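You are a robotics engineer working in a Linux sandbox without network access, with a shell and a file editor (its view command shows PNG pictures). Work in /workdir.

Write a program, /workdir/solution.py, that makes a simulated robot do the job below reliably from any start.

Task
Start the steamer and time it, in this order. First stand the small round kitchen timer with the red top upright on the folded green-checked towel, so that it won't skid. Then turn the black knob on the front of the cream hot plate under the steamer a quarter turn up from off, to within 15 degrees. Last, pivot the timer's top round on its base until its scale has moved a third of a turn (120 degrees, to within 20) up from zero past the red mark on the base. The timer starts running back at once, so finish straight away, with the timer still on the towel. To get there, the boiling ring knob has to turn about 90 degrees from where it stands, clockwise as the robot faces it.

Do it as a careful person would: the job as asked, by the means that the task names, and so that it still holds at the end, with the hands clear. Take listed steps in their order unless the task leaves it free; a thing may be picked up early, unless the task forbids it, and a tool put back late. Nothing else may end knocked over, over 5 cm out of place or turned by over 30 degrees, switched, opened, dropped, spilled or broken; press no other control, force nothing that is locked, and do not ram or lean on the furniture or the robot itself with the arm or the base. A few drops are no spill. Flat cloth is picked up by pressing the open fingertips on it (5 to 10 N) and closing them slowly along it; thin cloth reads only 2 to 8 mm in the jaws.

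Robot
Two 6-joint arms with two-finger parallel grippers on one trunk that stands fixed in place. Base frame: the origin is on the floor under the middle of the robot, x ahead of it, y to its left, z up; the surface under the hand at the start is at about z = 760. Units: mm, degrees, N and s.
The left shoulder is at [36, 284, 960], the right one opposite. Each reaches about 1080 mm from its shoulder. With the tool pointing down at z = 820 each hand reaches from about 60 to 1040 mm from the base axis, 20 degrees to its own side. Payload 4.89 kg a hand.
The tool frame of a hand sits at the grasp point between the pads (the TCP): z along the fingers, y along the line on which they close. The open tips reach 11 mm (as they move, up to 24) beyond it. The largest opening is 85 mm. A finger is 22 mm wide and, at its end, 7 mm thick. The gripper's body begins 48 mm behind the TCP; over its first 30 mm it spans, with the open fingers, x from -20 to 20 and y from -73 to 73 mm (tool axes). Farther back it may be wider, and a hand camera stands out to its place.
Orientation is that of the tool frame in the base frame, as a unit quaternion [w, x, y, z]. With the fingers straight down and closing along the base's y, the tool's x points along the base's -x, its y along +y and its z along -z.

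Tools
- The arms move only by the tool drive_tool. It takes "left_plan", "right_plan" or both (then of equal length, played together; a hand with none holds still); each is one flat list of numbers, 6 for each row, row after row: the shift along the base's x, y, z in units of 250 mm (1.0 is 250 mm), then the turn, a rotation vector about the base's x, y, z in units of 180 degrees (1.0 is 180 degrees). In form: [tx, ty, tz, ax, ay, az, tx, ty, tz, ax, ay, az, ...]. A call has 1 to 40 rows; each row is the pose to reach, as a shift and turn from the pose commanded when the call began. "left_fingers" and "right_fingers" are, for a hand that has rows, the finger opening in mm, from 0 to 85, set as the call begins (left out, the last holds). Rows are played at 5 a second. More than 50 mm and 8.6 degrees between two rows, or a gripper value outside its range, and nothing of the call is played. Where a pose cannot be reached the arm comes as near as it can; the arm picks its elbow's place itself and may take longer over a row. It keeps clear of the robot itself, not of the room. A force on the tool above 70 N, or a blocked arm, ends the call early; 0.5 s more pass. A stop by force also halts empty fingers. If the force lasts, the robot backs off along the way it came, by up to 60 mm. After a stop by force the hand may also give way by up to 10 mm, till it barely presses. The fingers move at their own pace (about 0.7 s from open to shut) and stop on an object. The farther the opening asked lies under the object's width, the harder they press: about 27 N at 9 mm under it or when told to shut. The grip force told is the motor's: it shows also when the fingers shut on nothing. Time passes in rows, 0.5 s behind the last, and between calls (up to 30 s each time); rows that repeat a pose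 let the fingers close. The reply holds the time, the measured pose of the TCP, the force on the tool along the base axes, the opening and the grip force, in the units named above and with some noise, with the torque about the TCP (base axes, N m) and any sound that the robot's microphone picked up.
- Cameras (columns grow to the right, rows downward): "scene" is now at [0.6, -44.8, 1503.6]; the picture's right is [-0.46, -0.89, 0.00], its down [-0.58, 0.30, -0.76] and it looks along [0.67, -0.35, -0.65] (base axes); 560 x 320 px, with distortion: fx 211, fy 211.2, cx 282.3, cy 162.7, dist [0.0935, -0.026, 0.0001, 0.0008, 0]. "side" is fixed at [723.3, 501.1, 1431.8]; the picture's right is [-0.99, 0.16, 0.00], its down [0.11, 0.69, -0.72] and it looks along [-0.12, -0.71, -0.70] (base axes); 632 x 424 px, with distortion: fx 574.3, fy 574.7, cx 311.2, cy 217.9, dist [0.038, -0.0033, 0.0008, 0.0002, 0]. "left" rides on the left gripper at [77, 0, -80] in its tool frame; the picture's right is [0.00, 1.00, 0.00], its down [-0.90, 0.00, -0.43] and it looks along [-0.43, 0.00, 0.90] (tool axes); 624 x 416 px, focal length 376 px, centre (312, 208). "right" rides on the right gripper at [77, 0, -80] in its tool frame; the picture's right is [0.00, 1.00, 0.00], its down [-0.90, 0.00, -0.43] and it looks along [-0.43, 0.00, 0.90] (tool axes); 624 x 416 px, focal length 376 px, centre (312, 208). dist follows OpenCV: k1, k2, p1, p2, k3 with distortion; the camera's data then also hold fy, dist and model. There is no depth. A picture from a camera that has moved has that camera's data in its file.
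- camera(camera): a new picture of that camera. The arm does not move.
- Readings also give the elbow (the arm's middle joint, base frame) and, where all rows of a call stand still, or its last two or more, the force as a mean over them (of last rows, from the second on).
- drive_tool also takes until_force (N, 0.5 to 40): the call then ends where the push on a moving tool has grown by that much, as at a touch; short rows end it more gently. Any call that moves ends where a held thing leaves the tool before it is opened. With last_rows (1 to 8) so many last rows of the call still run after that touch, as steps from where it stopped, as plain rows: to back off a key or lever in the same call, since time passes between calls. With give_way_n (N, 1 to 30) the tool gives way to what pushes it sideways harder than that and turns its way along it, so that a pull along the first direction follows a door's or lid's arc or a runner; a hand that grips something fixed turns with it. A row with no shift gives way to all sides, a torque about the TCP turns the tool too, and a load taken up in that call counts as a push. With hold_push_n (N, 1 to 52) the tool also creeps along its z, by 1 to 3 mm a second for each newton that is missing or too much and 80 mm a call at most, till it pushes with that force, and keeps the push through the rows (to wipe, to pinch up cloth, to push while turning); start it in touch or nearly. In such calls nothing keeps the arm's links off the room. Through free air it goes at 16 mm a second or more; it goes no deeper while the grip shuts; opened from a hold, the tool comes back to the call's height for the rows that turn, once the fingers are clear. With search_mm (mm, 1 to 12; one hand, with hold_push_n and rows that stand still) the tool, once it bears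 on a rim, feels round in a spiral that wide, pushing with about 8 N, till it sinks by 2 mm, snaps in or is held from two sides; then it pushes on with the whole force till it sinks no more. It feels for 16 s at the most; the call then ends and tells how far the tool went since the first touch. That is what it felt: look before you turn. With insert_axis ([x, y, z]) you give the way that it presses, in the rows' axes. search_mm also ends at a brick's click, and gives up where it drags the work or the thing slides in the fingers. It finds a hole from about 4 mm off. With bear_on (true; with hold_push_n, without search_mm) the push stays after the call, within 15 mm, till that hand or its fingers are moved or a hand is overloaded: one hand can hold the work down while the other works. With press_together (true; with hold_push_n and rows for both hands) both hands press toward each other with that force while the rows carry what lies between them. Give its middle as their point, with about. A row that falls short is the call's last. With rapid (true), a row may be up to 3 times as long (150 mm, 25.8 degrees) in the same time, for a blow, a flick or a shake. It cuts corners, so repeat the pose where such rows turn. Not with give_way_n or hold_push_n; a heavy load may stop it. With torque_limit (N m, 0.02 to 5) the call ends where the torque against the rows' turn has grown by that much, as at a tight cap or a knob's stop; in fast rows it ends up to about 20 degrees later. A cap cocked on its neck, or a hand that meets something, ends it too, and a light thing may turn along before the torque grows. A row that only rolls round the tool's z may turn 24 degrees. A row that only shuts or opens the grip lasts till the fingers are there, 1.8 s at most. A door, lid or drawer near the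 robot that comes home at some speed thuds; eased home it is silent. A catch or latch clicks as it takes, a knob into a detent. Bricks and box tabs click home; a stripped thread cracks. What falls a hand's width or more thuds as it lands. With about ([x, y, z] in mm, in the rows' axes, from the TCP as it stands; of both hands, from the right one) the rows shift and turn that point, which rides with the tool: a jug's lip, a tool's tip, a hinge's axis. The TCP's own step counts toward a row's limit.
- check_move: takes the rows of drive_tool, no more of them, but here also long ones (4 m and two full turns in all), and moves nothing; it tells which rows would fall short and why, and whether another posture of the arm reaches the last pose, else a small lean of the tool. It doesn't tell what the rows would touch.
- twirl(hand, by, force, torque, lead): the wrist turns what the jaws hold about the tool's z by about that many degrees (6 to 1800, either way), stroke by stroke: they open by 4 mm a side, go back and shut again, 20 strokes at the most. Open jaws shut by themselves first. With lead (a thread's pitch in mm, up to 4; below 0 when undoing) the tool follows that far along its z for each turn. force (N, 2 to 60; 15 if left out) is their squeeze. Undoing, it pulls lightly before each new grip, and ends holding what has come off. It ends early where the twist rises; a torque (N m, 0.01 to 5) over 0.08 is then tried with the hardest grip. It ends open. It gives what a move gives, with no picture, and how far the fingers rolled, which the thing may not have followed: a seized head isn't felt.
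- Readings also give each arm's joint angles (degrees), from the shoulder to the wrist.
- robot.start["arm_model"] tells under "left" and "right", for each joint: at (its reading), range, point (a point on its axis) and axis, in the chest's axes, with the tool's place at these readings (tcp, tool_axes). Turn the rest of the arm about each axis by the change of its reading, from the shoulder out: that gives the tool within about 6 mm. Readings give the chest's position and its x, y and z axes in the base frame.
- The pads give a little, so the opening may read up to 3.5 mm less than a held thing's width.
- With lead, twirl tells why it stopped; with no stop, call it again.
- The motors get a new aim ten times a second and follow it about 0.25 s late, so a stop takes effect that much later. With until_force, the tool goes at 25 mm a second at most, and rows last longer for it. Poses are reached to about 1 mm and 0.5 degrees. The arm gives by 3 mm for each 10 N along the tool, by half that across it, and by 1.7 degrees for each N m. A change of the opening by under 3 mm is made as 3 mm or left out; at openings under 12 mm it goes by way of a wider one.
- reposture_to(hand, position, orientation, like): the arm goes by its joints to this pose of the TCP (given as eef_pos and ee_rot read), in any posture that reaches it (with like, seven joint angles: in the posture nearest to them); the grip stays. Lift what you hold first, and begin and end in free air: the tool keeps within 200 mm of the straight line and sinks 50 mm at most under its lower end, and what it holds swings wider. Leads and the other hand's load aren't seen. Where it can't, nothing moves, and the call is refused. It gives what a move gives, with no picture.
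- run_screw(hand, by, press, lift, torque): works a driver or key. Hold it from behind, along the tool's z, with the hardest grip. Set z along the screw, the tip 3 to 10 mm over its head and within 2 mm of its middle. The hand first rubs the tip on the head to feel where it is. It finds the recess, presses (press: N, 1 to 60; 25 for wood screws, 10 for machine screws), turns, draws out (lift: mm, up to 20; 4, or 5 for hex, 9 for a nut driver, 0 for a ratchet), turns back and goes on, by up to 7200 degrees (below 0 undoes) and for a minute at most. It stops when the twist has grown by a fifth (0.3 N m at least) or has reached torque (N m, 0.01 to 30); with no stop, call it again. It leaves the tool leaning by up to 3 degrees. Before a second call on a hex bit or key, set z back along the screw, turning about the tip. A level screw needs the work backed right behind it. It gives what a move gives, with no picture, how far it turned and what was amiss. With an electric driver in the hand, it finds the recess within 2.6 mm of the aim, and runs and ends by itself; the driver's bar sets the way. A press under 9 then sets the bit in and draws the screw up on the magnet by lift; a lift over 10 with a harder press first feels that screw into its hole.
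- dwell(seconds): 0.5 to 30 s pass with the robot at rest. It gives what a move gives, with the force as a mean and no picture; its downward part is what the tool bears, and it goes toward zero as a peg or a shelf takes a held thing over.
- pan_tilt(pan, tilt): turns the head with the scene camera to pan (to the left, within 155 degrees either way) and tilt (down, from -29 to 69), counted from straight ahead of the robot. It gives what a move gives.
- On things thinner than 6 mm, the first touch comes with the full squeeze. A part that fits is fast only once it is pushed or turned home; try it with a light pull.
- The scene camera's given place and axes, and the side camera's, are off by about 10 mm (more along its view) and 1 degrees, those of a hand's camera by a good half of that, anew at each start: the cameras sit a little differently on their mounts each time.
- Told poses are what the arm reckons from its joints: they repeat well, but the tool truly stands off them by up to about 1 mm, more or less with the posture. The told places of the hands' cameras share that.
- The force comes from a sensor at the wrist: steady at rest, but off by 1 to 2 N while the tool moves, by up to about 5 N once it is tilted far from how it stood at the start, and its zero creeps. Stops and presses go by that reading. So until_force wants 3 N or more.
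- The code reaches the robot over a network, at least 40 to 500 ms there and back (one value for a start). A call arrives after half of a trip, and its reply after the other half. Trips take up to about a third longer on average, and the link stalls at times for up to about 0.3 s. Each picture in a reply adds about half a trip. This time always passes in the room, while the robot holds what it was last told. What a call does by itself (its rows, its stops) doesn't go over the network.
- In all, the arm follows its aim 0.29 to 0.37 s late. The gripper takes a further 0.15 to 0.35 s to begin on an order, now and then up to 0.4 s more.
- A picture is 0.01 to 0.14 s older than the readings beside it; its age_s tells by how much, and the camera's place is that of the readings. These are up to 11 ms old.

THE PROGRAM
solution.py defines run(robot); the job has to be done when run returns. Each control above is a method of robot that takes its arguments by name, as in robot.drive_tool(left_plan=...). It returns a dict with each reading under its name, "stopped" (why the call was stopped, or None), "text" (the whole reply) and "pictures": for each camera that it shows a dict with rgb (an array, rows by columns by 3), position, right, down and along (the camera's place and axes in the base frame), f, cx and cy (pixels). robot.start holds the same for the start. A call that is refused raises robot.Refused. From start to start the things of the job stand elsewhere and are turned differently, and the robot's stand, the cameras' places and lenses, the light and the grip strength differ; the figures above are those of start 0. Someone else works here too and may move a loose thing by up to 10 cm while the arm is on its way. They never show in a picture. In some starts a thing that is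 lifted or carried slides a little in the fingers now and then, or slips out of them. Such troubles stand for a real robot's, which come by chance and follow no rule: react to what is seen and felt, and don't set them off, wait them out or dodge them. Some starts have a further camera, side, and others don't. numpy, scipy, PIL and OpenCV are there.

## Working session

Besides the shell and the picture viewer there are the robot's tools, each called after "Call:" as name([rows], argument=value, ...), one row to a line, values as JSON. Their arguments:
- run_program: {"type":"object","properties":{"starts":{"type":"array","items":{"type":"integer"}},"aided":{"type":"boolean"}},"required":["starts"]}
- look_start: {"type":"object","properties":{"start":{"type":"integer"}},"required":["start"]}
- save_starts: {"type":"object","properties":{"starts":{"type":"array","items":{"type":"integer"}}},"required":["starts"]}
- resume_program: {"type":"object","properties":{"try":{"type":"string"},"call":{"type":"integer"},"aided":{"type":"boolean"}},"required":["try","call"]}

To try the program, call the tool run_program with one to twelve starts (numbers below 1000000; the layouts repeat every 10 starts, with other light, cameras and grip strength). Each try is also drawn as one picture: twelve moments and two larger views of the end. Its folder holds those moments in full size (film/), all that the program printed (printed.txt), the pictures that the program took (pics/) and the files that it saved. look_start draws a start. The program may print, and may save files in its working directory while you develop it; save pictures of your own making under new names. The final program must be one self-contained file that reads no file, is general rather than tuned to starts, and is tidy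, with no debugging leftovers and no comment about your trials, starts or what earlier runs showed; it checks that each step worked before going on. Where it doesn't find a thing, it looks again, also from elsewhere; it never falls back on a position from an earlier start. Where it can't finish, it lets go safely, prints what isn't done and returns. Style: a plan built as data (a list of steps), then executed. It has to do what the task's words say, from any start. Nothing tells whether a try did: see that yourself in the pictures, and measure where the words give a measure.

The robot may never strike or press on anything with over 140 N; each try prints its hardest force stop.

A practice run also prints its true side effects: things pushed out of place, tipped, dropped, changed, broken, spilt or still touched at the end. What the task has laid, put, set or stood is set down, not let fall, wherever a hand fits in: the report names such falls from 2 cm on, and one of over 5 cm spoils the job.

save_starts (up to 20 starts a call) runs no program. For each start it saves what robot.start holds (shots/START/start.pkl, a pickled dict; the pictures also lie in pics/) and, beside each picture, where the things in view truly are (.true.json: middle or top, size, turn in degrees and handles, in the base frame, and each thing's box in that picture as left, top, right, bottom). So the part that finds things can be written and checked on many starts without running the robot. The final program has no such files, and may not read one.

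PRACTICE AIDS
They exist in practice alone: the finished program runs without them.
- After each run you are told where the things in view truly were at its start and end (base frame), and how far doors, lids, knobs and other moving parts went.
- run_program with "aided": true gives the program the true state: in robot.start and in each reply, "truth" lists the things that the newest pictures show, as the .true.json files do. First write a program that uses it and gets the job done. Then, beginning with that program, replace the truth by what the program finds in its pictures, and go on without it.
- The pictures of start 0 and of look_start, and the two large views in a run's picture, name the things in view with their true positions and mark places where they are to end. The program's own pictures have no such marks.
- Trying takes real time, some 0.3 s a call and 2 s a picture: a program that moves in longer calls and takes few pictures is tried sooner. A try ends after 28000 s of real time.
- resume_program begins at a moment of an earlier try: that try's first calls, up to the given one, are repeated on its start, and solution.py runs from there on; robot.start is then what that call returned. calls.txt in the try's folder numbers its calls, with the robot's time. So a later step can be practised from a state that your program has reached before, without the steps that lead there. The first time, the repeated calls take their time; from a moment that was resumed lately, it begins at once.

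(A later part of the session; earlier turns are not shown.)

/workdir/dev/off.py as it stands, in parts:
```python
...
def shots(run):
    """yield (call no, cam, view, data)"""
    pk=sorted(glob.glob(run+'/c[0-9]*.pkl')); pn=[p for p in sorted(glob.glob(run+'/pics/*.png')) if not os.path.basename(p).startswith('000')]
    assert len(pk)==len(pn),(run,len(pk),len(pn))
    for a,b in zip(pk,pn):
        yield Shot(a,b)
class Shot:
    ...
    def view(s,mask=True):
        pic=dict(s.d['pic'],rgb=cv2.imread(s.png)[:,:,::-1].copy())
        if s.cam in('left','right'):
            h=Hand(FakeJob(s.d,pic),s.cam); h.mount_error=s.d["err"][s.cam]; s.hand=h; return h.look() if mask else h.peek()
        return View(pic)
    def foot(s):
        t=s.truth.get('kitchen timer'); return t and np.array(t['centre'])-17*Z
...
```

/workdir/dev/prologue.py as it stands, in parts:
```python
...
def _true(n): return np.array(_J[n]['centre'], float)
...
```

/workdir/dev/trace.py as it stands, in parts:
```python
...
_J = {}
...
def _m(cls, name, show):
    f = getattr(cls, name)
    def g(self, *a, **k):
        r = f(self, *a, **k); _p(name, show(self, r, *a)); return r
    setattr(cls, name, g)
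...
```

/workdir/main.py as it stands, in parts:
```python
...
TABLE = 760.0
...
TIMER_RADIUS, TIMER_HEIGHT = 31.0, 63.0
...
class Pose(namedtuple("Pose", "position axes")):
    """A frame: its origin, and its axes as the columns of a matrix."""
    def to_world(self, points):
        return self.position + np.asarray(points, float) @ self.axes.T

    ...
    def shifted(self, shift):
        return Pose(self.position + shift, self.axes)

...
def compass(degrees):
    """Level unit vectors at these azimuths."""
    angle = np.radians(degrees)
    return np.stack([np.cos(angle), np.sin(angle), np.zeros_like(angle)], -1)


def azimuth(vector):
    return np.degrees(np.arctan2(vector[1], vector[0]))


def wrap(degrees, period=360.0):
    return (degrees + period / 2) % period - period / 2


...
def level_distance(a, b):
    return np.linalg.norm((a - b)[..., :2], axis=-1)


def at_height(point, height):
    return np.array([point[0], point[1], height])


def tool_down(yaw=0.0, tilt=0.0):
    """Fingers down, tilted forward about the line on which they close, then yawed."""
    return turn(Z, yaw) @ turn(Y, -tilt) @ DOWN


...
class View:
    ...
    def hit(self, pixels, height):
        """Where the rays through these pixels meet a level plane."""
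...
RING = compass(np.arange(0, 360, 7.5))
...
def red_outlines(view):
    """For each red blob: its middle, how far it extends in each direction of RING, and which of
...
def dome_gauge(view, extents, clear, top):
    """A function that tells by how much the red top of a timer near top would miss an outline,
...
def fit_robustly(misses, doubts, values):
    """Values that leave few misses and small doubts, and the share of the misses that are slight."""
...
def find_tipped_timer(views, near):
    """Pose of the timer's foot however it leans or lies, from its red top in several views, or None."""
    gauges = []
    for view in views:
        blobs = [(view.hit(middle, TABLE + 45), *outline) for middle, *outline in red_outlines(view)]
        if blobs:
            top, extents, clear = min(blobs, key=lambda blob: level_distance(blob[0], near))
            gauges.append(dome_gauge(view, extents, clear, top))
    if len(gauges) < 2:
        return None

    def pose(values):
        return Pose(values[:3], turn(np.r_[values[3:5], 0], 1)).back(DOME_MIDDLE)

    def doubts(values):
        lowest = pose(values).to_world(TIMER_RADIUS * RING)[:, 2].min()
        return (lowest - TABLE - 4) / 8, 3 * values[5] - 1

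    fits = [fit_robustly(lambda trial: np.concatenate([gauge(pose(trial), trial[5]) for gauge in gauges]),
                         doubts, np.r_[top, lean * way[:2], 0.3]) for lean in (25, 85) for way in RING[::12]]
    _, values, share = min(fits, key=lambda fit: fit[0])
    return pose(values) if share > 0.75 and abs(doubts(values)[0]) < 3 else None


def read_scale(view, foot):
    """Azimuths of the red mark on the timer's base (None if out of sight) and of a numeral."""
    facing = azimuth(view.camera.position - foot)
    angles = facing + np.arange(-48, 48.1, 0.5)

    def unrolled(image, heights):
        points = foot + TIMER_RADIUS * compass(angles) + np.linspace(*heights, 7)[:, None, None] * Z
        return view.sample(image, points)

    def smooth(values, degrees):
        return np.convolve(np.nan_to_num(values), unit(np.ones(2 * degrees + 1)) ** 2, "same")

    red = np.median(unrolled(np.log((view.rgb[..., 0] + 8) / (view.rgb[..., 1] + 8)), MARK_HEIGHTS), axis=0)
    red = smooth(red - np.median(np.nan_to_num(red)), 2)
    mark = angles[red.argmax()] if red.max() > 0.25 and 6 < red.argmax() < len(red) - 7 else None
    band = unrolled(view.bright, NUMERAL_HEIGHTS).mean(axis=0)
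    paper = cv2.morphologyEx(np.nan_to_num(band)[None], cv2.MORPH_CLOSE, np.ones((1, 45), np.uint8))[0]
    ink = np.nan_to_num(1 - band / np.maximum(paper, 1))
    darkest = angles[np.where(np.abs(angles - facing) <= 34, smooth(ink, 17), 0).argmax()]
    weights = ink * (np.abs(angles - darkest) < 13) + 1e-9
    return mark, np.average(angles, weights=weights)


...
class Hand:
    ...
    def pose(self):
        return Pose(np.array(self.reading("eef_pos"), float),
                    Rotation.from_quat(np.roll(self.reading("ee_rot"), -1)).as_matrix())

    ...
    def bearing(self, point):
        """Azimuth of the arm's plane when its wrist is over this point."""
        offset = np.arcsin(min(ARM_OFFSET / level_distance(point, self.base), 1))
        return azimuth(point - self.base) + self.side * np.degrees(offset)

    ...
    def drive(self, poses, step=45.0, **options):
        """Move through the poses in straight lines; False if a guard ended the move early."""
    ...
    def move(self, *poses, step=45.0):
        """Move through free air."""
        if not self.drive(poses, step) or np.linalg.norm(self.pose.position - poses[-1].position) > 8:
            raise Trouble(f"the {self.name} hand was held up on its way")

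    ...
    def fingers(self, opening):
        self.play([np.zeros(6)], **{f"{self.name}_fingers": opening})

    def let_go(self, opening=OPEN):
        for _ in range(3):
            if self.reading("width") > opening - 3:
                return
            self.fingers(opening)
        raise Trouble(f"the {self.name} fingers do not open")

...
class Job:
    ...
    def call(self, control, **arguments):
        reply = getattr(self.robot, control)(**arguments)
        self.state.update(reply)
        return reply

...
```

Call:
run_program(starts=[150,151,152,153,154,155,156,157,158,159], aided=true)

```text
start 150: the program ran to its end; ended at 95 s after 58 calls; force stops 0; side effects: none; picture: runs/017_start150/film.png
truly, at the start (base frame, mm): kitchen timer middle [665.0, 81.0, 777.0], turned 26.0 degrees; folded tea towel middle [607.0, -107.0, 768.0], turned -96.0 degrees; boiling ring knob middle [870.0, -160.0, 805.0], turned to 0.0 degrees (shut 0.0, open 165.0); dial middle [665.0, 81.0, 808.0], turned to 0.0 degrees (shut 0.0, open 355.0); dish cloth middle [794.0, -429.0, 774.0], its own corners [[708.0, -464.0, 761.0], [808.0, -326.0, 762.0], [894.0, -397.0, 761.0], [718.0, -528.0, 762.0]], 33% lying open; cheese bowl middle [785.0, 348.0, 794.0], turned -50.0 degrees; teaspoon middle [785.0, 215.0, 767.0], turned 7.0 degrees; lower steamer tray middle [1060.0, -160.0, 1090.0], turned -90.0 degrees; steamer pot middle [1060.0, -160.0, 961.0], turned -90.0 degrees; boiling ring middle [1060.0, -160.0, 809.0], turned -90.0 degrees; steamer lid middle [1060.0, -160.0, 1224.0], turned -90.0 degrees
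truly, at the end (base frame, mm): kitchen timer middle [605.0, -108.0, 794.0], turned 76.0 degrees; folded tea towel middle [607.0, -107.0, 768.0], turned -96.0 degrees; boiling ring knob middle [870.0, -160.0, 805.0], turned to 0.0 degrees (shut 0.0, open 165.0); dial middle [605.0, -108.0, 824.0], turned to 0.8 degrees (shut 0.0, open 355.0); dish cloth middle [794.0, -429.0, 774.0], its own corners [[708.0, -464.0, 761.0], [808.0, -326.0, 762.0], [894.0, -397.0, 761.0], [718.0, -528.0, 762.0]], 33% lying open; teaspoon middle [785.0, 215.0, 767.0], turned 7.0 degrees
truly, parts that move: boiling ring knob turns from 0 (shut) to 165 (open) degrees: 0 at the start, 0 to 0 on the way, 0 at the end; dial turns from 0 (shut) to 355 (open) degrees: 0 at the start, 0 to 0.8 on the way, 0.8 at the end
The timer stands on the towel and runs, and the hot plate is on.

start 151: the program ran to its end; ended at 92 s after 56 calls; force stops 0; side effects: none; picture: runs/017_start151/film.png
truly, at the start (base frame, mm): kitchen timer middle [793.0, 84.0, 777.0], turned 118.0 degrees; folded tea towel middle [619.0, -186.0, 768.0], turned -156.0 degrees; boiling ring knob middle [920.0, -160.0, 805.0], turned to 0.0 degrees (shut 0.0, open 165.0); dial middle [793.0, 84.0, 808.0], turned to 0.0 degrees (shut 0.0, open 355.0); teaspoon middle [835.0, 215.0, 767.0], turned 7.0 degrees; cheese bowl middle [835.0, 348.0, 794.0], turned -50.0 degrees; dish cloth middle [844.0, -429.0, 774.0], its own corners [[758.0, -463.0, 761.0], [858.0, -326.0, 762.0], [944.0, -396.0, 761.0], [769.0, -528.0, 762.0]], 33% lying open
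truly, at the end (base frame, mm): kitchen timer middle [620.0, -180.0, 794.0], turned 44.0 degrees; folded tea towel middle [619.0, -186.0, 768.0], turned -156.0 degrees; boiling ring knob middle [920.0, -160.0, 805.0], turned to 0.0 degrees (shut 0.0, open 165.0); dial middle [620.0, -180.0, 824.0], turned to 0.1 degrees (shut 0.0, open 355.0); dish cloth middle [844.0, -429.0, 774.0], its own corners [[758.0, -463.0, 761.0], [858.0, -326.0, 762.0], [944.0, -396.0, 761.0], [769.0, -528.0, 762.0]], 33% lying open
truly, parts that move: boiling ring knob turns from 0 (shut) to 165 (open) degrees: 0 at the start, 0 to 0 on the way, 0 at the end; dial turns from 0 (shut) to 355 (open) degrees: 0 at the start, 0 to 0.1 on the way, 0.1 at the end
The timer stands on the towel and runs, and the hot plate is on.

start 152: the program ran to its end; ended at 131 s after 69 calls; force stops 0; side effects: none; picture: runs/017_start152/film.png
truly, at the start (base frame, mm): kitchen timer middle [606.0, 111.0, 777.0], turned -83.0 degrees; folded tea towel middle [563.0, -151.0, 768.0], turned 124.0 degrees; boiling ring knob middle [870.0, -160.0, 805.0], turned to 0.0 degrees (shut 0.0, open 165.0); dial middle [606.0, 111.0, 808.0], turned to 0.0 degrees (shut 0.0, open 355.0); teaspoon middle [785.0, 215.0, 767.0], turned 7.0 degrees; cheese bowl middle [785.0, 348.0, 794.0], turned -50.0 degrees; dish cloth middle [794.0, -429.0, 774.0], its own corners [[708.0, -464.0, 761.0], [808.0, -326.0, 762.0], [894.0, -397.0, 761.0], [718.0, -528.0, 762.0]], 33% lying open
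truly, at the end (base frame, mm): kitchen timer middle [563.0, -148.0, 794.0], turned -119.0 degrees; folded tea towel middle [566.0, -149.0, 768.0], turned 125.0 degrees; boiling ring knob middle [870.0, -160.0, 805.0], turned to 0.0 degrees (shut 0.0, open 165.0); dial middle [563.0, -148.0, 824.0], turned to 0.2 degrees (shut 0.0, open 355.0); dish cloth middle [794.0, -429.0, 774.0], its own corners [[708.0, -464.0, 761.0], [808.0, -326.0, 762.0], [894.0, -397.0, 761.0], [718.0, -528.0, 762.0]], 33% lying open
truly, parts that move: boiling ring knob turns from 0 (shut) to 165 (open) degrees: 0 at the start, 0 to 0 on the way, 0 at the end; dial turns from 0 (shut) to 355 (open) degrees: 0 at the start, 0 to 0.8 on the way, 0.2 at the end
Trying to stand the timer upright on the towel: the left hand was held up on its way.
The timer stands on the towel and runs, and the hot plate is on.

start 153: the program ran to its end; ended at 85 s after 54 calls; force stops 0; side effects: none; picture: runs/017_start153/film.png
truly, at the start (base frame, mm): kitchen timer middle [709.0, 191.0, 777.0], turned -81.0 degrees; folded tea towel middle [617.0, 33.0, 768.0], turned 121.0 degrees; boiling ring knob middle [920.0, -160.0, 805.0], turned to 0.0 degrees (shut 0.0, open 165.0); dial middle [709.0, 191.0, 808.0], turned to 0.0 degrees (shut 0.0, open 355.0); cheese bowl middle [835.0, 348.0, 794.0], turned -50.0 degrees; dish cloth middle [844.0, -429.0, 774.0], its own corners [[758.0, -464.0, 761.0], [858.0, -326.0, 762.0], [944.0, -397.0, 761.0], [768.0, -528.0, 762.0]], 33% lying open; teaspoon middle [835.0, 215.0, 767.0], turned 7.0 degrees
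truly, at the end (base frame, mm): kitchen timer middle [615.0, 33.0, 794.0], turned -140.0 degrees; folded tea towel middle [616.0, 32.0, 768.0], turned 121.0 degrees; boiling ring knob middle [920.0, -160.0, 805.0], turned to 0.0 degrees (shut 0.0, open 165.0); dial middle [615.0, 33.0, 824.0], turned to 0.0 degrees (shut 0.0, open 355.0); dish cloth middle [844.0, -429.0, 774.0], its own corners [[758.0, -464.0, 761.0], [858.0, -326.0, 762.0], [944.0, -397.0, 761.0], [768.0, -528.0, 762.0]], 33% lying open; teaspoon middle [835.0, 215.0, 767.0], turned 7.0 degrees; cheese bowl middle [835.0, 348.0, 794.0], turned -50.0 degrees
truly, parts that move: boiling ring knob turns from 0 (shut) to 165 (open) degrees: 0 at the start, 0 to 0 on the way, 0 at the end; dial turns from 0 (shut) to 355 (open) degrees: 0 at the start, 0 to 0.1 on the way, 0 at the end
The timer stands on the towel and runs, and the hot plate is on.

start 154: the program ran to its end; ended at 330 s after 171 calls; force stops 0; side effects: timer tipped; picture: runs/017_start154/film.png
truly, at the start (base frame, mm): kitchen timer middle [614.0, 247.0, 777.0], turned -103.0 degrees; folded tea towel middle [598.0, -47.0, 768.0], turned -1.0 degrees; boiling ring knob middle [920.0, -160.0, 805.0], turned to 0.0 degrees (shut 0.0, open 165.0); dial middle [614.0, 247.0, 808.0], turned to 0.0 degrees (shut 0.0, open 355.0); cheese bowl middle [835.0, 348.0, 794.0], turned -50.0 degrees; teaspoon middle [835.0, 215.0, 767.0], turned 7.0 degrees; dish cloth middle [844.0, -429.0, 774.0], its own corners [[758.0, -464.0, 761.0], [858.0, -326.0, 762.0], [944.0, -397.0, 761.0], [768.0, -528.0, 762.0]], 33% lying open
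truly, at the end (base frame, mm): kitchen timer middle [583.0, -28.0, 807.0], turned -48.0 degrees; folded tea towel middle [598.0, -47.0, 768.0], turned -1.0 degrees; boiling ring knob middle [920.0, -160.0, 805.0], turned to 0.0 degrees (shut 0.0, open 165.0); dial middle [605.0, -7.0, 807.0], turned to 0.1 degrees (shut 0.0, open 355.0); dish cloth middle [844.0, -429.0, 774.0], its own corners [[758.0, -464.0, 761.0], [858.0, -326.0, 762.0], [944.0, -397.0, 761.0], [768.0, -528.0, 762.0]], 33% lying open; lower steamer tray middle [1110.0, -160.0, 1090.0], turned -90.0 degrees; steamer pot middle [1110.0, -160.0, 961.0], turned -90.0 degrees; boiling ring middle [1110.0, -160.0, 809.0], turned -90.0 degrees; steamer lid middle [1110.0, -160.0, 1224.0], turned -90.0 degrees
truly, parts that move: boiling ring knob turns from 0 (shut) to 165 (open) degrees: 0 at the start, 0 to 0 on the way, 0 at the end; dial turns from 0 (shut) to 355 (open) degrees: 0 at the start, 0 to 0.1 on the way, 0.1 at the end
Trying to stand the timer upright on the towel: the timer is nowhere to be seen.
Trying to stand the timer upright on the towel: the timer is nowhere to be seen.
Trying to stand the timer upright on the towel: the timer is nowhere to be seen.
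Not done: stand the timer upright on the towel.

start 155: the program ran to its end; ended at 80 s after 48 calls; force stops 0; side effects: none; picture: runs/017_start155/film.png
truly, at the start (base frame, mm): kitchen timer middle [979.0, 148.0, 777.0], turned 180.0 degrees; folded tea towel middle [668.0, 60.0, 768.0], turned 69.0 degrees; boiling ring knob middle [970.0, -160.0, 805.0], turned to 0.0 degrees (shut 0.0, open 165.0); dial middle [979.0, 148.0, 808.0], turned to 0.0 degrees (shut 0.0, open 355.0); dish cloth middle [894.0, -430.0, 774.0], its own corners [[808.0, -464.0, 761.0], [908.0, -326.0, 762.0], [994.0, -397.0, 761.0], [818.0, -528.0, 762.0]], 33% lying open; cheese bowl middle [885.0, 348.0, 794.0], turned -50.0 degrees; teaspoon middle [885.0, 215.0, 767.0], turned 7.0 degrees
truly, at the end (base frame, mm): kitchen timer middle [668.0, 58.0, 794.0], turned 172.0 degrees; folded tea towel middle [667.0, 60.0, 768.0], turned 68.0 degrees; boiling ring knob middle [970.0, -160.0, 805.0], turned to 0.0 degrees (shut 0.0, open 165.0); dial middle [668.0, 58.0, 824.0], turned to 0.0 degrees (shut 0.0, open 355.0); teaspoon middle [885.0, 215.0, 767.0], turned 7.0 degrees; dish cloth middle [894.0, -430.0, 774.0], its own corners [[808.0, -464.0, 761.0], [908.0, -326.0, 762.0], [994.0, -397.0, 761.0], [818.0, -528.0, 762.0]], 33% lying open; cheese bowl middle [885.0, 348.0, 794.0], turned -50.0 degrees
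truly, parts that move: boiling ring knob turns from 0 (shut) to 165 (open) degrees: 0 at the start, 0 to 0 on the way, 0 at the end; dial turns from 0 (shut) to 355 (open) degrees: 0 at the start, 0 to 0.3 on the way, 0 at the end
The timer stands on the towel and runs, and the hot plate is on.

start 156: the program ran to its end; ended at 107 s after 56 calls; force stops 0; side effects: none; picture: runs/017_start156/film.png
truly, at the start (base frame, mm): kitchen timer middle [701.0, 159.0, 777.0], turned 45.0 degrees; folded tea towel middle [651.0, -56.0, 768.0], turned 13.0 degrees; boiling ring knob middle [970.0, -160.0, 805.0], turned to 0.0 degrees (shut 0.0, open 165.0); dial middle [701.0, 159.0, 808.0], turned to 0.0 degrees (shut 0.0, open 355.0); dish cloth middle [894.0, -430.0, 774.0], its own corners [[808.0, -464.0, 761.0], [908.0, -326.0, 762.0], [994.0, -397.0, 761.0], [818.0, -528.0, 762.0]], 33% lying open; cheese bowl middle [885.0, 348.0, 794.0], turned -50.0 degrees; teaspoon middle [885.0, 215.0, 767.0], turned 7.0 degrees
truly, at the end (base frame, mm): kitchen timer middle [644.0, -53.0, 794.0], turned 32.0 degrees; folded tea towel middle [651.0, -56.0, 768.0], turned 13.0 degrees; boiling ring knob middle [970.0, -160.0, 805.0], turned to 0.0 degrees (shut 0.0, open 165.0); dial middle [644.0, -53.0, 824.0], turned to 0.1 degrees (shut 0.0, open 355.0); dish cloth middle [894.0, -430.0, 774.0], its own corners [[808.0, -464.0, 761.0], [908.0, -326.0, 762.0], [994.0, -397.0, 761.0], [818.0, -528.0, 762.0]], 33% lying open; teaspoon middle [885.0, 215.0, 767.0], turned 7.0 degrees
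truly, parts that move: boiling ring knob turns from 0 (shut) to 165 (open) degrees: 0 at the start, 0 to 0 on the way, 0 at the end; dial turns from 0 (shut) to 355 (open) degrees: 0 at the start, 0 to 0.1 on the way, 0.1 at the end
The timer stands on the towel and runs, and the hot plate is on.

start 157: the program ran to its end; ended at 92 s after 66 calls; force stops 0; side effects: none; picture: runs/017_start157/film.png
truly, at the start (base frame, mm): kitchen timer middle [799.0, 120.0, 777.0], turned 68.0 degrees; folded tea towel middle [676.0, -74.0, 768.0], turned 54.0 degrees; boiling ring knob middle [870.0, -160.0, 805.0], turned to 0.0 degrees (shut 0.0, open 165.0); dial middle [799.0, 120.0, 808.0], turned to 0.0 degrees (shut 0.0, open 355.0); dish cloth middle [794.0, -429.0, 774.0], its own corners [[708.0, -464.0, 761.0], [808.0, -326.0, 762.0], [894.0, -397.0, 761.0], [718.0, -528.0, 762.0]], 33% lying open; cheese bowl middle [785.0, 348.0, 794.0], turned -50.0 degrees; teaspoon middle [785.0, 215.0, 767.0], turned 7.0 degrees
truly, at the end (base frame, mm): kitchen timer middle [676.0, -71.0, 794.0], turned -19.0 degrees; folded tea towel middle [676.0, -74.0, 768.0], turned 54.0 degrees; boiling ring knob middle [870.0, -160.0, 805.0], turned to 0.0 degrees (shut 0.0, open 165.0); dial middle [676.0, -71.0, 824.0], turned to 0.0 degrees (shut 0.0, open 355.0); dish cloth middle [794.0, -429.0, 774.0], its own corners [[708.0, -464.0, 761.0], [808.0, -326.0, 762.0], [894.0, -397.0, 761.0], [718.0, -528.0, 762.0]], 33% lying open; teaspoon middle [785.0, 215.0, 767.0], turned 7.0 degrees; lower steamer tray middle [1060.0, -160.0, 1090.0], turned -90.0 degrees; steamer pot middle [1060.0, -160.0, 961.0], turned -90.0 degrees; boiling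 ring middle [1060.0, -160.0, 809.0], turned -90.0 degrees; steamer lid middle [1060.0, -160.0, 1224.0], turned -90.0 degrees
truly, parts that move: boiling ring knob turns from 0 (shut) to 165 (open) degrees: 0 at the start, 0 to 0 on the way, 0 at the end; dial turns from 0 (shut) to 355 (open) degrees: 0 at the start, 0 to 0 on the way, 0 at the end
The timer stands on the towel and runs, and the hot plate is on.

start 158: the program ran to its end; ended at 91 s after 54 calls; force stops 0; side effects: none; picture: runs/017_start158/film.png
truly, at the start (base frame, mm): kitchen timer middle [817.0, -65.0, 777.0], turned -68.0 degrees; folded tea towel middle [645.0, -126.0, 768.0], turned 120.0 degrees; boiling ring knob middle [920.0, -160.0, 805.0], turned to 0.0 degrees (shut 0.0, open 165.0); dial middle [817.0, -65.0, 808.0], turned to 0.0 degrees (shut 0.0, open 355.0); dish cloth middle [844.0, -429.0, 774.0], its own corners [[758.0, -463.0, 761.0], [858.0, -326.0, 762.0], [944.0, -396.0, 761.0], [769.0, -528.0, 762.0]], 33% lying open; cheese bowl middle [835.0, 348.0, 794.0], turned -50.0 degrees; teaspoon middle [835.0, 215.0, 767.0], turned 7.0 degrees
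truly, at the end (base frame, mm): kitchen timer middle [647.0, -130.0, 794.0], turned -83.0 degrees; folded tea towel middle [645.0, -126.0, 768.0], turned 120.0 degrees; boiling ring knob middle [920.0, -160.0, 805.0], turned to 0.0 degrees (shut 0.0, open 165.0); dial middle [647.0, -130.0, 824.0], turned to 0.7 degrees (shut 0.0, open 355.0); dish cloth middle [844.0, -429.0, 774.0], its own corners [[758.0, -463.0, 761.0], [858.0, -326.0, 762.0], [944.0, -396.0, 761.0], [769.0, -528.0, 762.0]], 33% lying open
truly, parts that move: boiling ring knob turns from 0 (shut) to 165 (open) degrees: 0 at the start, 0 to 0 on the way, 0 at the end; dial turns from 0 (shut) to 355 (open) degrees: 0 at the start, 0 to 1.9 on the way, 0.7 at the end
The timer stands on the towel and runs, and the hot plate is on.

start 159: the program ran to its end; ended at 128 s after 91 calls; force stops 0; side effects: none; picture: runs/017_start159/film.png
truly, at the start (base frame, mm): kitchen timer middle [625.0, 199.0, 777.0], turned 129.0 degrees; folded tea towel middle [579.0, -50.0, 768.0], turned 103.0 degrees; boiling ring knob middle [870.0, -160.0, 805.0], turned to 0.0 degrees (shut 0.0, open 165.0); dial middle [625.0, 199.0, 808.0], turned to 0.0 degrees (shut 0.0, open 355.0); dish cloth middle [794.0, -429.0, 774.0], its own corners [[708.0, -463.0, 761.0], [808.0, -326.0, 762.0], [894.0, -396.0, 761.0], [719.0, -528.0, 762.0]], 33% lying open; cheese bowl middle [785.0, 348.0, 794.0], turned -50.0 degrees; teaspoon middle [785.0, 215.0, 767.0], turned 7.0 degrees; steamer pot middle [1060.0, -160.0, 961.0], turned -90.0 degrees; lower steamer tray middle [1060.0, -160.0, 1090.0], turned -90.0 degrees; boiling ring middle [1060.0, -160.0, 809.0], turned -90.0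 degrees
truly, at the end (base frame, mm): kitchen timer middle [580.0, -52.0, 794.0], turned -14.0 degrees; folded tea towel middle [579.0, -50.0, 768.0], turned 103.0 degrees; boiling ring knob middle [870.0, -160.0, 805.0], turned to 0.0 degrees (shut 0.0, open 165.0); dial middle [580.0, -52.0, 824.0], turned to 0.3 degrees (shut 0.0, open 355.0); dish cloth middle [794.0, -429.0, 774.0], its own corners [[708.0, -463.0, 761.0], [808.0, -326.0, 762.0], [894.0, -396.0, 761.0], [719.0, -528.0, 762.0]], 33% lying open; teaspoon middle [785.0, 215.0, 767.0], turned 7.0 degrees
truly, parts that move: boiling ring knob turns from 0 (shut) to 165 (open) degrees: 0 at the start, 0 to 0 on the way, 0 at the end; dial turns from 0 (shut) to 355 (open) degrees: 0 at the start, 0 to 0.3 on the way, 0.3 at the end
Trying to stand the timer upright on the towel: the towel is no longer where it was.
The timer stands on the towel and runs, and the hot plate is on.
```

```bash
cd /workdir && for i in 150 151 152 153 154 155 156 157 158 159; do echo == $i; grep "find_tipped\|STOP.*left the\|limit" runs/017_start$i/trace.txt | cut -c1-200; done; grep -v "best_grip" runs/017_start159/trace.txt | sed -n 8,40p | cut -c1-150
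```

```text
== 150
[29 53s] find_tipped_timer left ((array([613.7, -18.9, 785.3]), array([ 1.3, 13. , 28.1]), 25), array([614., -18., 787.]), array([ 2., 13., 28.]), 25)
== 151
[29 55s] find_tipped_timer left ((array([ 689.9, -121.8,  779.2]), array([11.9,  5.1, 28.2]), 25), array([ 690., -121.,  787.]), array([12.,  5., 28.]), 24)
== 152
[29 58s] find_tipped_timer left ((array([ 485.7, -204. ,  783.4]), array([-10.5,  -7.1,  28.3]), 24), array([ 486., -204.,  787.]), array([-11.,  -7.,  28.]), 24)
[33 73s] STOP stopped in row 6 (left hand): the held thing left the tool; the commanded pose i
[44 94s] find_tipped_timer left ((array([ 470.9, -212.3,  773.2]), array([-0.,  0., 31.]), 0), array([ 471., -212.,  777.]), array([ 0.,  0., 31.]), 0)
== 153
[29 50s] find_tipped_timer left ((array([695.9,  78.4, 786.7]), array([11.4,  7.1, 27.9]), 26), array([697.,  79., 787.]), array([11.,  7., 28.]), 25)
== 154
[32 57s] find_tipped_timer left (None, array([583., -28., 807.]), array([22., 21.,  0.]), 90)
[81 152s] find_tipped_timer right (None, array([583., -28., 807.]), array([22., 21.,  0.]), 90)
[130 247s] find_tipped_timer right (None, array([583., -28., 807.]), array([22., 21.,  0.]), 90)
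== 155
[29 51s] find_tipped_timer left ((array([752.5,  26.1, 783.4]), array([12.2, -5.2, 28. ]), 25), array([754.,  25., 787.]), array([11., -5., 28.]), 24)
== 156
[33 65s] find_tipped_timer left ((array([601.4,  85.4, 784.4]), array([ 29. , -10.8,   0.9]), 88), array([600.,  85., 791.]), array([ 29., -10.,   0.]), 90)
== 157
[29 51s] find_tipped_timer left ((array([734.4,   6.4, 781.5]), array([ 5.9,  7.8, 29.4]), 18), array([734.,   6., 785.]), array([ 6.,  8., 29.]), 19)
== 158
[29 53s] find_tipped_timer left ((array([ 700.7, -202.3,  783.9]), array([ 6. , -9.9, 28.8]), 22), array([ 702., -202.,  786.]), array([  6., -10.,  29.]), 22)
== 159
[30 54s] find_tipped_timer left ((array([547.2,  98.4, 792.4]), array([  4.4, -30.7,  -0.2]), 90), array([548.,  99., 791.]), array([  4., -31.,   0.]), 90)
[72 104s] find_tipped_timer left ((array([544.6, -65. , 793.3]), array([-0.3,  0. , 31. ]), 1), array([545., -64., 794.]), array([ 0.,  0., 30.]), 0)
[22 40s] find_towel scene [550. -64. 760.] err [-29. -14.   0.]
[24 44s] find_towel left [578. -52. 760.] err [-1. -2.  0.]
[30 54s] find_tipped_timer left ((array([547.2,  98.4, 792.4]), array([  4.4, -30.7,  -0.2]), 90), array([548.,  99., 791.]), array([  4., -31.,   0.]
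[33 65s] fingers ('left', (0,), 61.2, 42.5, [-1.4, -0.2, 1.6], [550.2, 77.5, 793.0])
[36 70s] find_timer left [550.5  75.5 795.5] err [-0.5  0.5  1.5] tilt 0
[38 71s] find_timer left [553.4  61.6 794.9] err [-0.6  0.6  0.9] tilt 0
[40 72s] find_timer left [556.5  47.3 795.1] err [-0.5  0.3  1.1] tilt 0
[42 74s] find_timer left [558.7  32.9 794.6] err [-0.3 -0.1  0.6] tilt 0
[44 75s] find_timer left [562.   18.8 794.5] err [-0.   0.8  0.5] tilt 1
[46 76s] find_timer left [565.4   4.7 795.6] err [0.4 0.7 0.6] tilt 0
[48 77s] find_timer left [567.3  -8.9 794.6] err [0.3 0.1 0.6] tilt 0
[50 78s] find_timer left [570.6 -23.2 795.3] err [0.6 0.8 1.3] tilt 0
[52 80s] find_timer left [573.8 -36.7 795.5] err [0.8 0.3 1.5] tilt 0
[54 81s] find_timer left [576.9 -51.1 794.6] err [0.9 0.9 1.6] tilt 0
[54 81s] find_towel left None
[55 81s] find_towel scene [546. -64. 760.] err [-33. -14.   0.]
[57 83s] find_timer left [561.8 -57.3 795. ] err [0.8 0.7 1. ] tilt 1
[59 84s] find_timer left [545.8 -63.5 795.6] err [0.8 0.5 1.6] tilt 0
[59 84s] find_towel left None
[60 84s] find_towel scene None
[61 86s] STOP stopped in row 1 (left hand): the force on the tool changed by as much as was as
[62 88s] fingers ('left', (85.0,), 85.1, 0.0, [-1.3, 2.5, -0.2], [547.1, -63.3, 815.0])
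[66 94s] find_towel left [578. -52. 760.] err [-1. -2.  0.]
[72 104s] find_tipped_timer left ((array([544.6, -65. , 793.3]), array([-0.3,  0. , 31. ]), 1), array([545., -64., 794.]), array([ 0.,  0., 30.]), 0)
[74 108s] find_timer left [543.9 -64.6 778.9] err [-1.1 -0.6  1.9] tilt 0
[77 112s] find_timer left [543.5 -64.1 778.1] err [-1.5 -0.1  1.1] tilt 0
[79 116s] find_timer left [543.4 -63.9 777.3] err [-1.6  0.1  0.3] tilt 0
[80 118s] fingers ('left', (0,), 62.1, 42.5, [0.0, 0.0, 0.2], [544.0, -63.8, 816.0])
[82 119s] find_timer left [543.1 -63.7 794. ] err [-0.9  0.3  1. ] tilt 0
[84 120s] find_timer left [560.2 -58.3 795.3] err [-0.8  0.7  0.3] tilt 0
[86 122s] find_timer left [578.7 -51.3 794.9] err [-1.3  0.7  0.9] tilt 0
[86 122s] find_towel left [578. -52. 760.] err [-1. -2.  0.]
[87 124s] STOP stopped in row 1 (left hand): the force on the tool changed by as much as was as
```

```bash
cd /workdir && cat > t.py <<'E'
import sys; sys.path.insert(0,'/workdir/dev')
from off import *
S=[s for s in shots('runs/017_start154') if s.n in (28,30,32,27,29,31)]
ims=[]
for s in S:
    v=s.view(); im=cv2.imread(s.png)
    for m,e,c in red_outlines(v):
        print(s.n,m,c.mean(),v.hit(m,805))
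        for d,ee,cc in zip(RING[:,:2],e,c):
            p=m+d*(ee-m@d); cv2.circle(im,tuple(int(x) for x in p),1,(0,255,0) if cc else (255,0,0),-1)
    ims.append(im)
cv2.imwrite('m.png',np.hstack(ims))
f=M.fit_robustly
def g(*a):
    r=f(*a); print(round(r[0],1),r[1],r[2]); return r
M.fit_robustly=g
print(find_tipped_timer([s.view() for s in S],S[-1].foot()))
E
python t.py
```

```text
28 [298.5 177.5] 0.5833333333333334 [581.5 -25.7 805. ]
28 [317.9 130.4] 1.0 [608.6  -2.9 805. ]
30 [295.  152.8] 1.0 [595.8 -21.3 805. ]
30 [338.4 157.5] 0.6666666666666666 [612.6   2.8 805. ]
32 [331.8 191.8] 0.2916666666666667 [599.5  22.  805. ]
32 [288.3 180.4] 0.22916666666666666 [622.2   0.2 805. ]
277.1 [602.6 -22.3 800.6 245.   75.3   0.9] 0.12643678160919541
227.6 [569.4 -34.6 842.8  59.   46.    0.8] 0.367816091954023
277.1 [602.5 -22.2 800.7 -98.9 -30.5   0.9] 0.12643678160919541
227.6 [ 569.4  -34.6  842.8 -225.1 -175.3    0.8] 0.3563218390804598
245.0 [570.  -35.5 841.6 -46.2 -83.2   0.9] 0.26436781609195403
227.5 [ 572.2  -36.8  843.7 -454.1 -458.4    0.8] 0.3563218390804598
250.4 [594.3 -38.  858.   13.4 -68.1   0.7] 0.26436781609195403
277.1 [602.5 -22.2 800.7 -98.9 -30.5   0.9] 0.12643678160919541
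None
```

View /workdir/m.png

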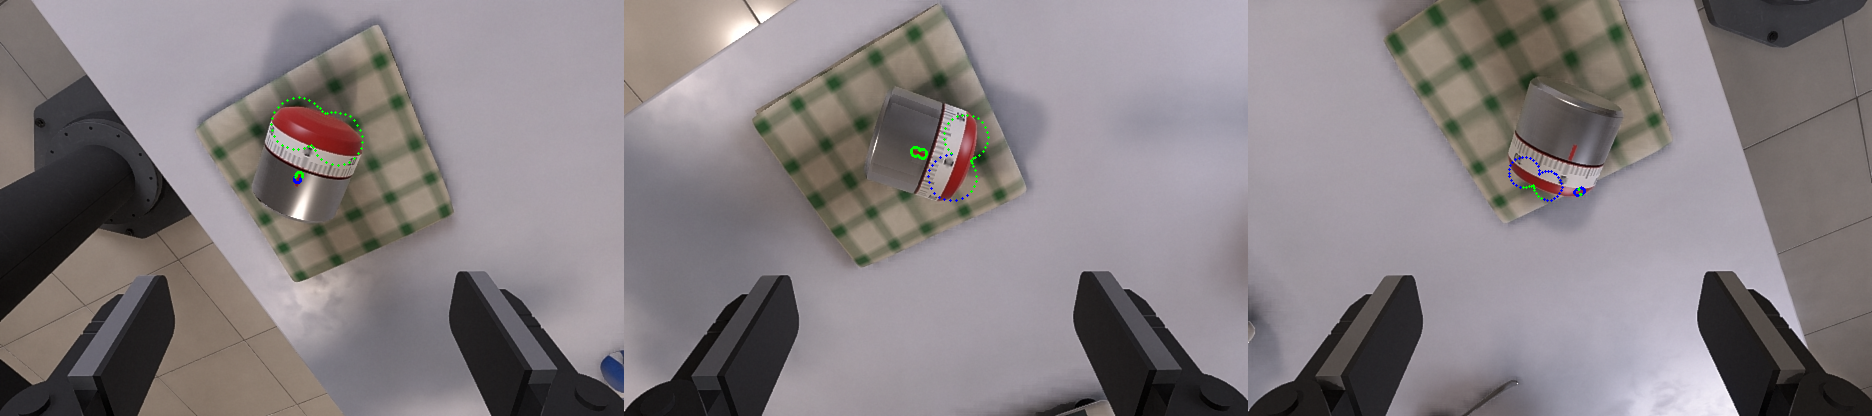

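```bash
cd /workdir && python - <<'E'
s=open('main.py').read()
old=s[s.index("        blobs = [(view.hit(middle, TABLE + 45)"):s.index("    if len(gauges) < 2:")]
new='''        blobs = [(view.hit(middle, TABLE + 45), *outline) for middle, *outline in red_outlines(view)]
        blobs = [blob for blob in blobs if level_distance(blob[0], near) < 150]
        if blobs:
            top, extents, clear = max(blobs, key=lambda blob: blob[1].mean())
            gauges.append(dome_gauge(view, extents, clear, top))
'''
s=s.replace(old,new)
old=s[s.index("    def doubts(values):\n        lowest"):s.index("def read_scale(view, foot)")]
new='''    def gap(values):
        return pose(values).to_world(TIMER_RADIUS * RING)[:, 2].min() - TABLE

    fits = [fit_robustly(lambda trial: np.concatenate([gauge(pose(trial), trial[5]) for gauge in gauges]),
                         lambda trial: ((gap(trial) - 4) / 8, 3 * trial[5] - 1),
                         np.r_[top, lean * way[:2], 0.3]) for lean in (25, 85) for way in RING[::12]]
    _, values, share = min(fits, key=lambda fit: fit[0])
    sound = share > 0.75 and abs(gap(values) - 4) < 24
    return pose(values).shifted(max(-gap(values), 0) * Z) if sound else None


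'''
s=s.replace(old,new)
open('main.py','w').write(s)
E
cat > t.py <<'E'
import sys; sys.path.insert(0,'/workdir/dev')
from off import *
f=M.fit_robustly
best=[]
def g(*a):
    r=f(*a); best.append((round(r[0],1),round(r[2],2))); return r
M.fit_robustly=g
for run in sorted(glob.glob('runs/01[67]_*')):
    for l in open(run+'/trace.txt'):
        if 'find_tipped' in l:
            n=int(l[1:].split()[0]); S=[s for s in shots(run) if s.n<=n][-3:]; best.clear()
            r=find_tipped_timer([s.view() for s in S],S[-1].foot()); T=S[-1].truth; c=np.array(T['kitchen timer']['centre'])
            print(run[5:],n,r and (r.to_world(17*Z)-c, r.axes[:,2]*31-(np.array(T['dial']['centre'])-c)),T['kitchen timer']['tilt'],min(best))
E
python t.py
```

```text
016_start144 43 (array([-0.1, -0.4,  0.3]), array([0.6, 0.1, 1.2])) 20 (np.float64(10.6), np.float64(1.0))
016_start144 58 (array([-0.3,  0. ,  0.9]), array([-0.1, -0.3,  0.4])) 19 (np.float64(12.6), np.float64(0.99))
016_start144 66 (array([-0.6, -0. ,  0.6]), array([ 0.2, -0.5,  0.5])) 19 (np.float64(12.3), np.float64(0.99))
016_start144 74 (array([-0.7,  0.2,  0.5]), array([ 0.4, -0.5,  0.6])) 19 (np.float64(11.3), np.float64(0.99))
016_start144 82 (array([-0.7,  0.1,  0.6]), array([ 0.2, -0.5,  0.5])) 19 (np.float64(11.8), np.float64(0.99))
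016_start144 90 (array([-0.9, -0.2,  0.7]), array([ 0.4, -0.2,  0.5])) 19 (np.float64(12.5), np.float64(0.99))
017_start150 29 (array([-0.3, -0.9,  1.5]), array([-0.7, -0. ,  0.1])) 25 (np.float64(10.3), np.float64(0.98))
017_start151 29 (array([-0.1, -0.8,  1.3]), array([-0.1,  0.1,  0.2])) 24 (np.float64(25.3), np.float64(0.87))
017_start152 29 (array([-0.3,  0. ,  1.2]), array([ 0.5, -0.1,  0.3])) 24 (np.float64(18.4), np.float64(0.92))
017_start152 44 (array([-0.1, -0.3,  0. ]), array([-0.,  0., -0.])) 0 (np.float64(21.4), np.float64(0.97))
017_start153 29 (array([-1.1, -0.6,  1.7]), array([ 0.4,  0.1, -0.1])) 25 (np.float64(8.0), np.float64(0.99))
017_start154 32 (array([-0.8,  1.5, -0.1]), array([ 1. , -0.2,  0.8])) 90 (np.float64(18.6), np.float64(0.84))
017_start154 81 (array([-0.5, -0.5, -0.7]), array([ 0.8, -0. ,  0.5])) 90 (np.float64(18.0), np.float64(0.9))
017_start154 130 (array([-0.1, -0.1, -0.5]), array([0.4, 0.3, 2.2])) 90 (np.float64(24.5), np.float64(0.85))
017_start155 29 (array([-1.5,  1.1,  1.6]), array([ 1.2, -0.2,  0. ])) 24 (np.float64(22.3), np.float64(0.81))
017_start156 33 (array([1.4, 0.4, 0.4]), array([ 0. , -0.8,  0.9])) 90 (np.float64(17.8), np.float64(0.86))
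017_start157 29 (array([0.4, 0.4, 0.9]), array([-0.1, -0.2,  0.4])) 19 (np.float64(13.5), np.float64(0.98))
017_start158 29 (array([-1.3, -0.3,  1.3]), array([ 0. ,  0.1, -0.2])) 22 (np.float64(4.7), np.float64(1.0))
017_start159 30 (array([-0.8, -0.6,  1.4]), array([ 0.4,  0.3, -0.2])) 90 (np.float64(32.0), np.float64(0.8))
017_start159 72 (array([-0.4, -1. , -0.7]), array([-0.3,  0. ,  1. ])) 0 (np.float64(8.3), np.float64(0.97))
```

```bash
cd /workdir && sed -i 's/    sound = share > 0.75 and abs(gap(values) - 4) < 24/    sound = share > 0.65 and abs(gap(values) - 4) < 24/' main.py && cat > dev/scen3.py <<'E'
def _push(j, to):
    h = j.left; to = np.array([*to, 768.]); h.fingers(50)
    for _ in range(5):
        j.call('camera', camera='scene')
        p = _true('folded tea towel'); d = to - p; d[2] = 0
        if np.linalg.norm(d) < 14: break
        a = azimuth(d); a += wrap(_J['folded tea towel']['yaw'] - a, 90); u = compass(a); n = d @ u
        yaw = h.bearing(p) + wrap(a - h.bearing(p), 180); ax = tool_down(yaw)
        s = at_height(p - u * 110, TABLE + 24)
        h.move(Pose(at_height(s, 900), ax)); h.drive([Pose(s, ax)], until_force=6)
        h.drive([h.pose.shifted(u * (n + 20))], step=15)
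        h.move(h.pose.shifted(-8 * u + 130 * Z))
    h.let_go(); j.call('camera', camera='scene'); print('towel now', _true('folded tea towel'), _J['folded tea towel']['yaw'], 'timer', _true('kitchen timer'))
SCENARIOS = {
 0: lambda j: _push(j, (700, -160)),
 1: lambda j: _push(j, (630, -390)),
 2: lambda j: _push(j, (570, -320)),
 4: lambda j: _push(j, (760, -230)),
 5: lambda j: _push(j, (860, 50)),
 6: lambda j: _push(j, (800, -120)),
 7: lambda j: _push(j, (725, -160)),
 8: lambda j: _push(j, (640, 330)),
}
_m(Job, 'engage', lambda s, r, *a: a[0].name)
E
cat main.py dev/trace.py dev/prologue.py dev/scen3.py > solution.py
```

```text
(no output)
```

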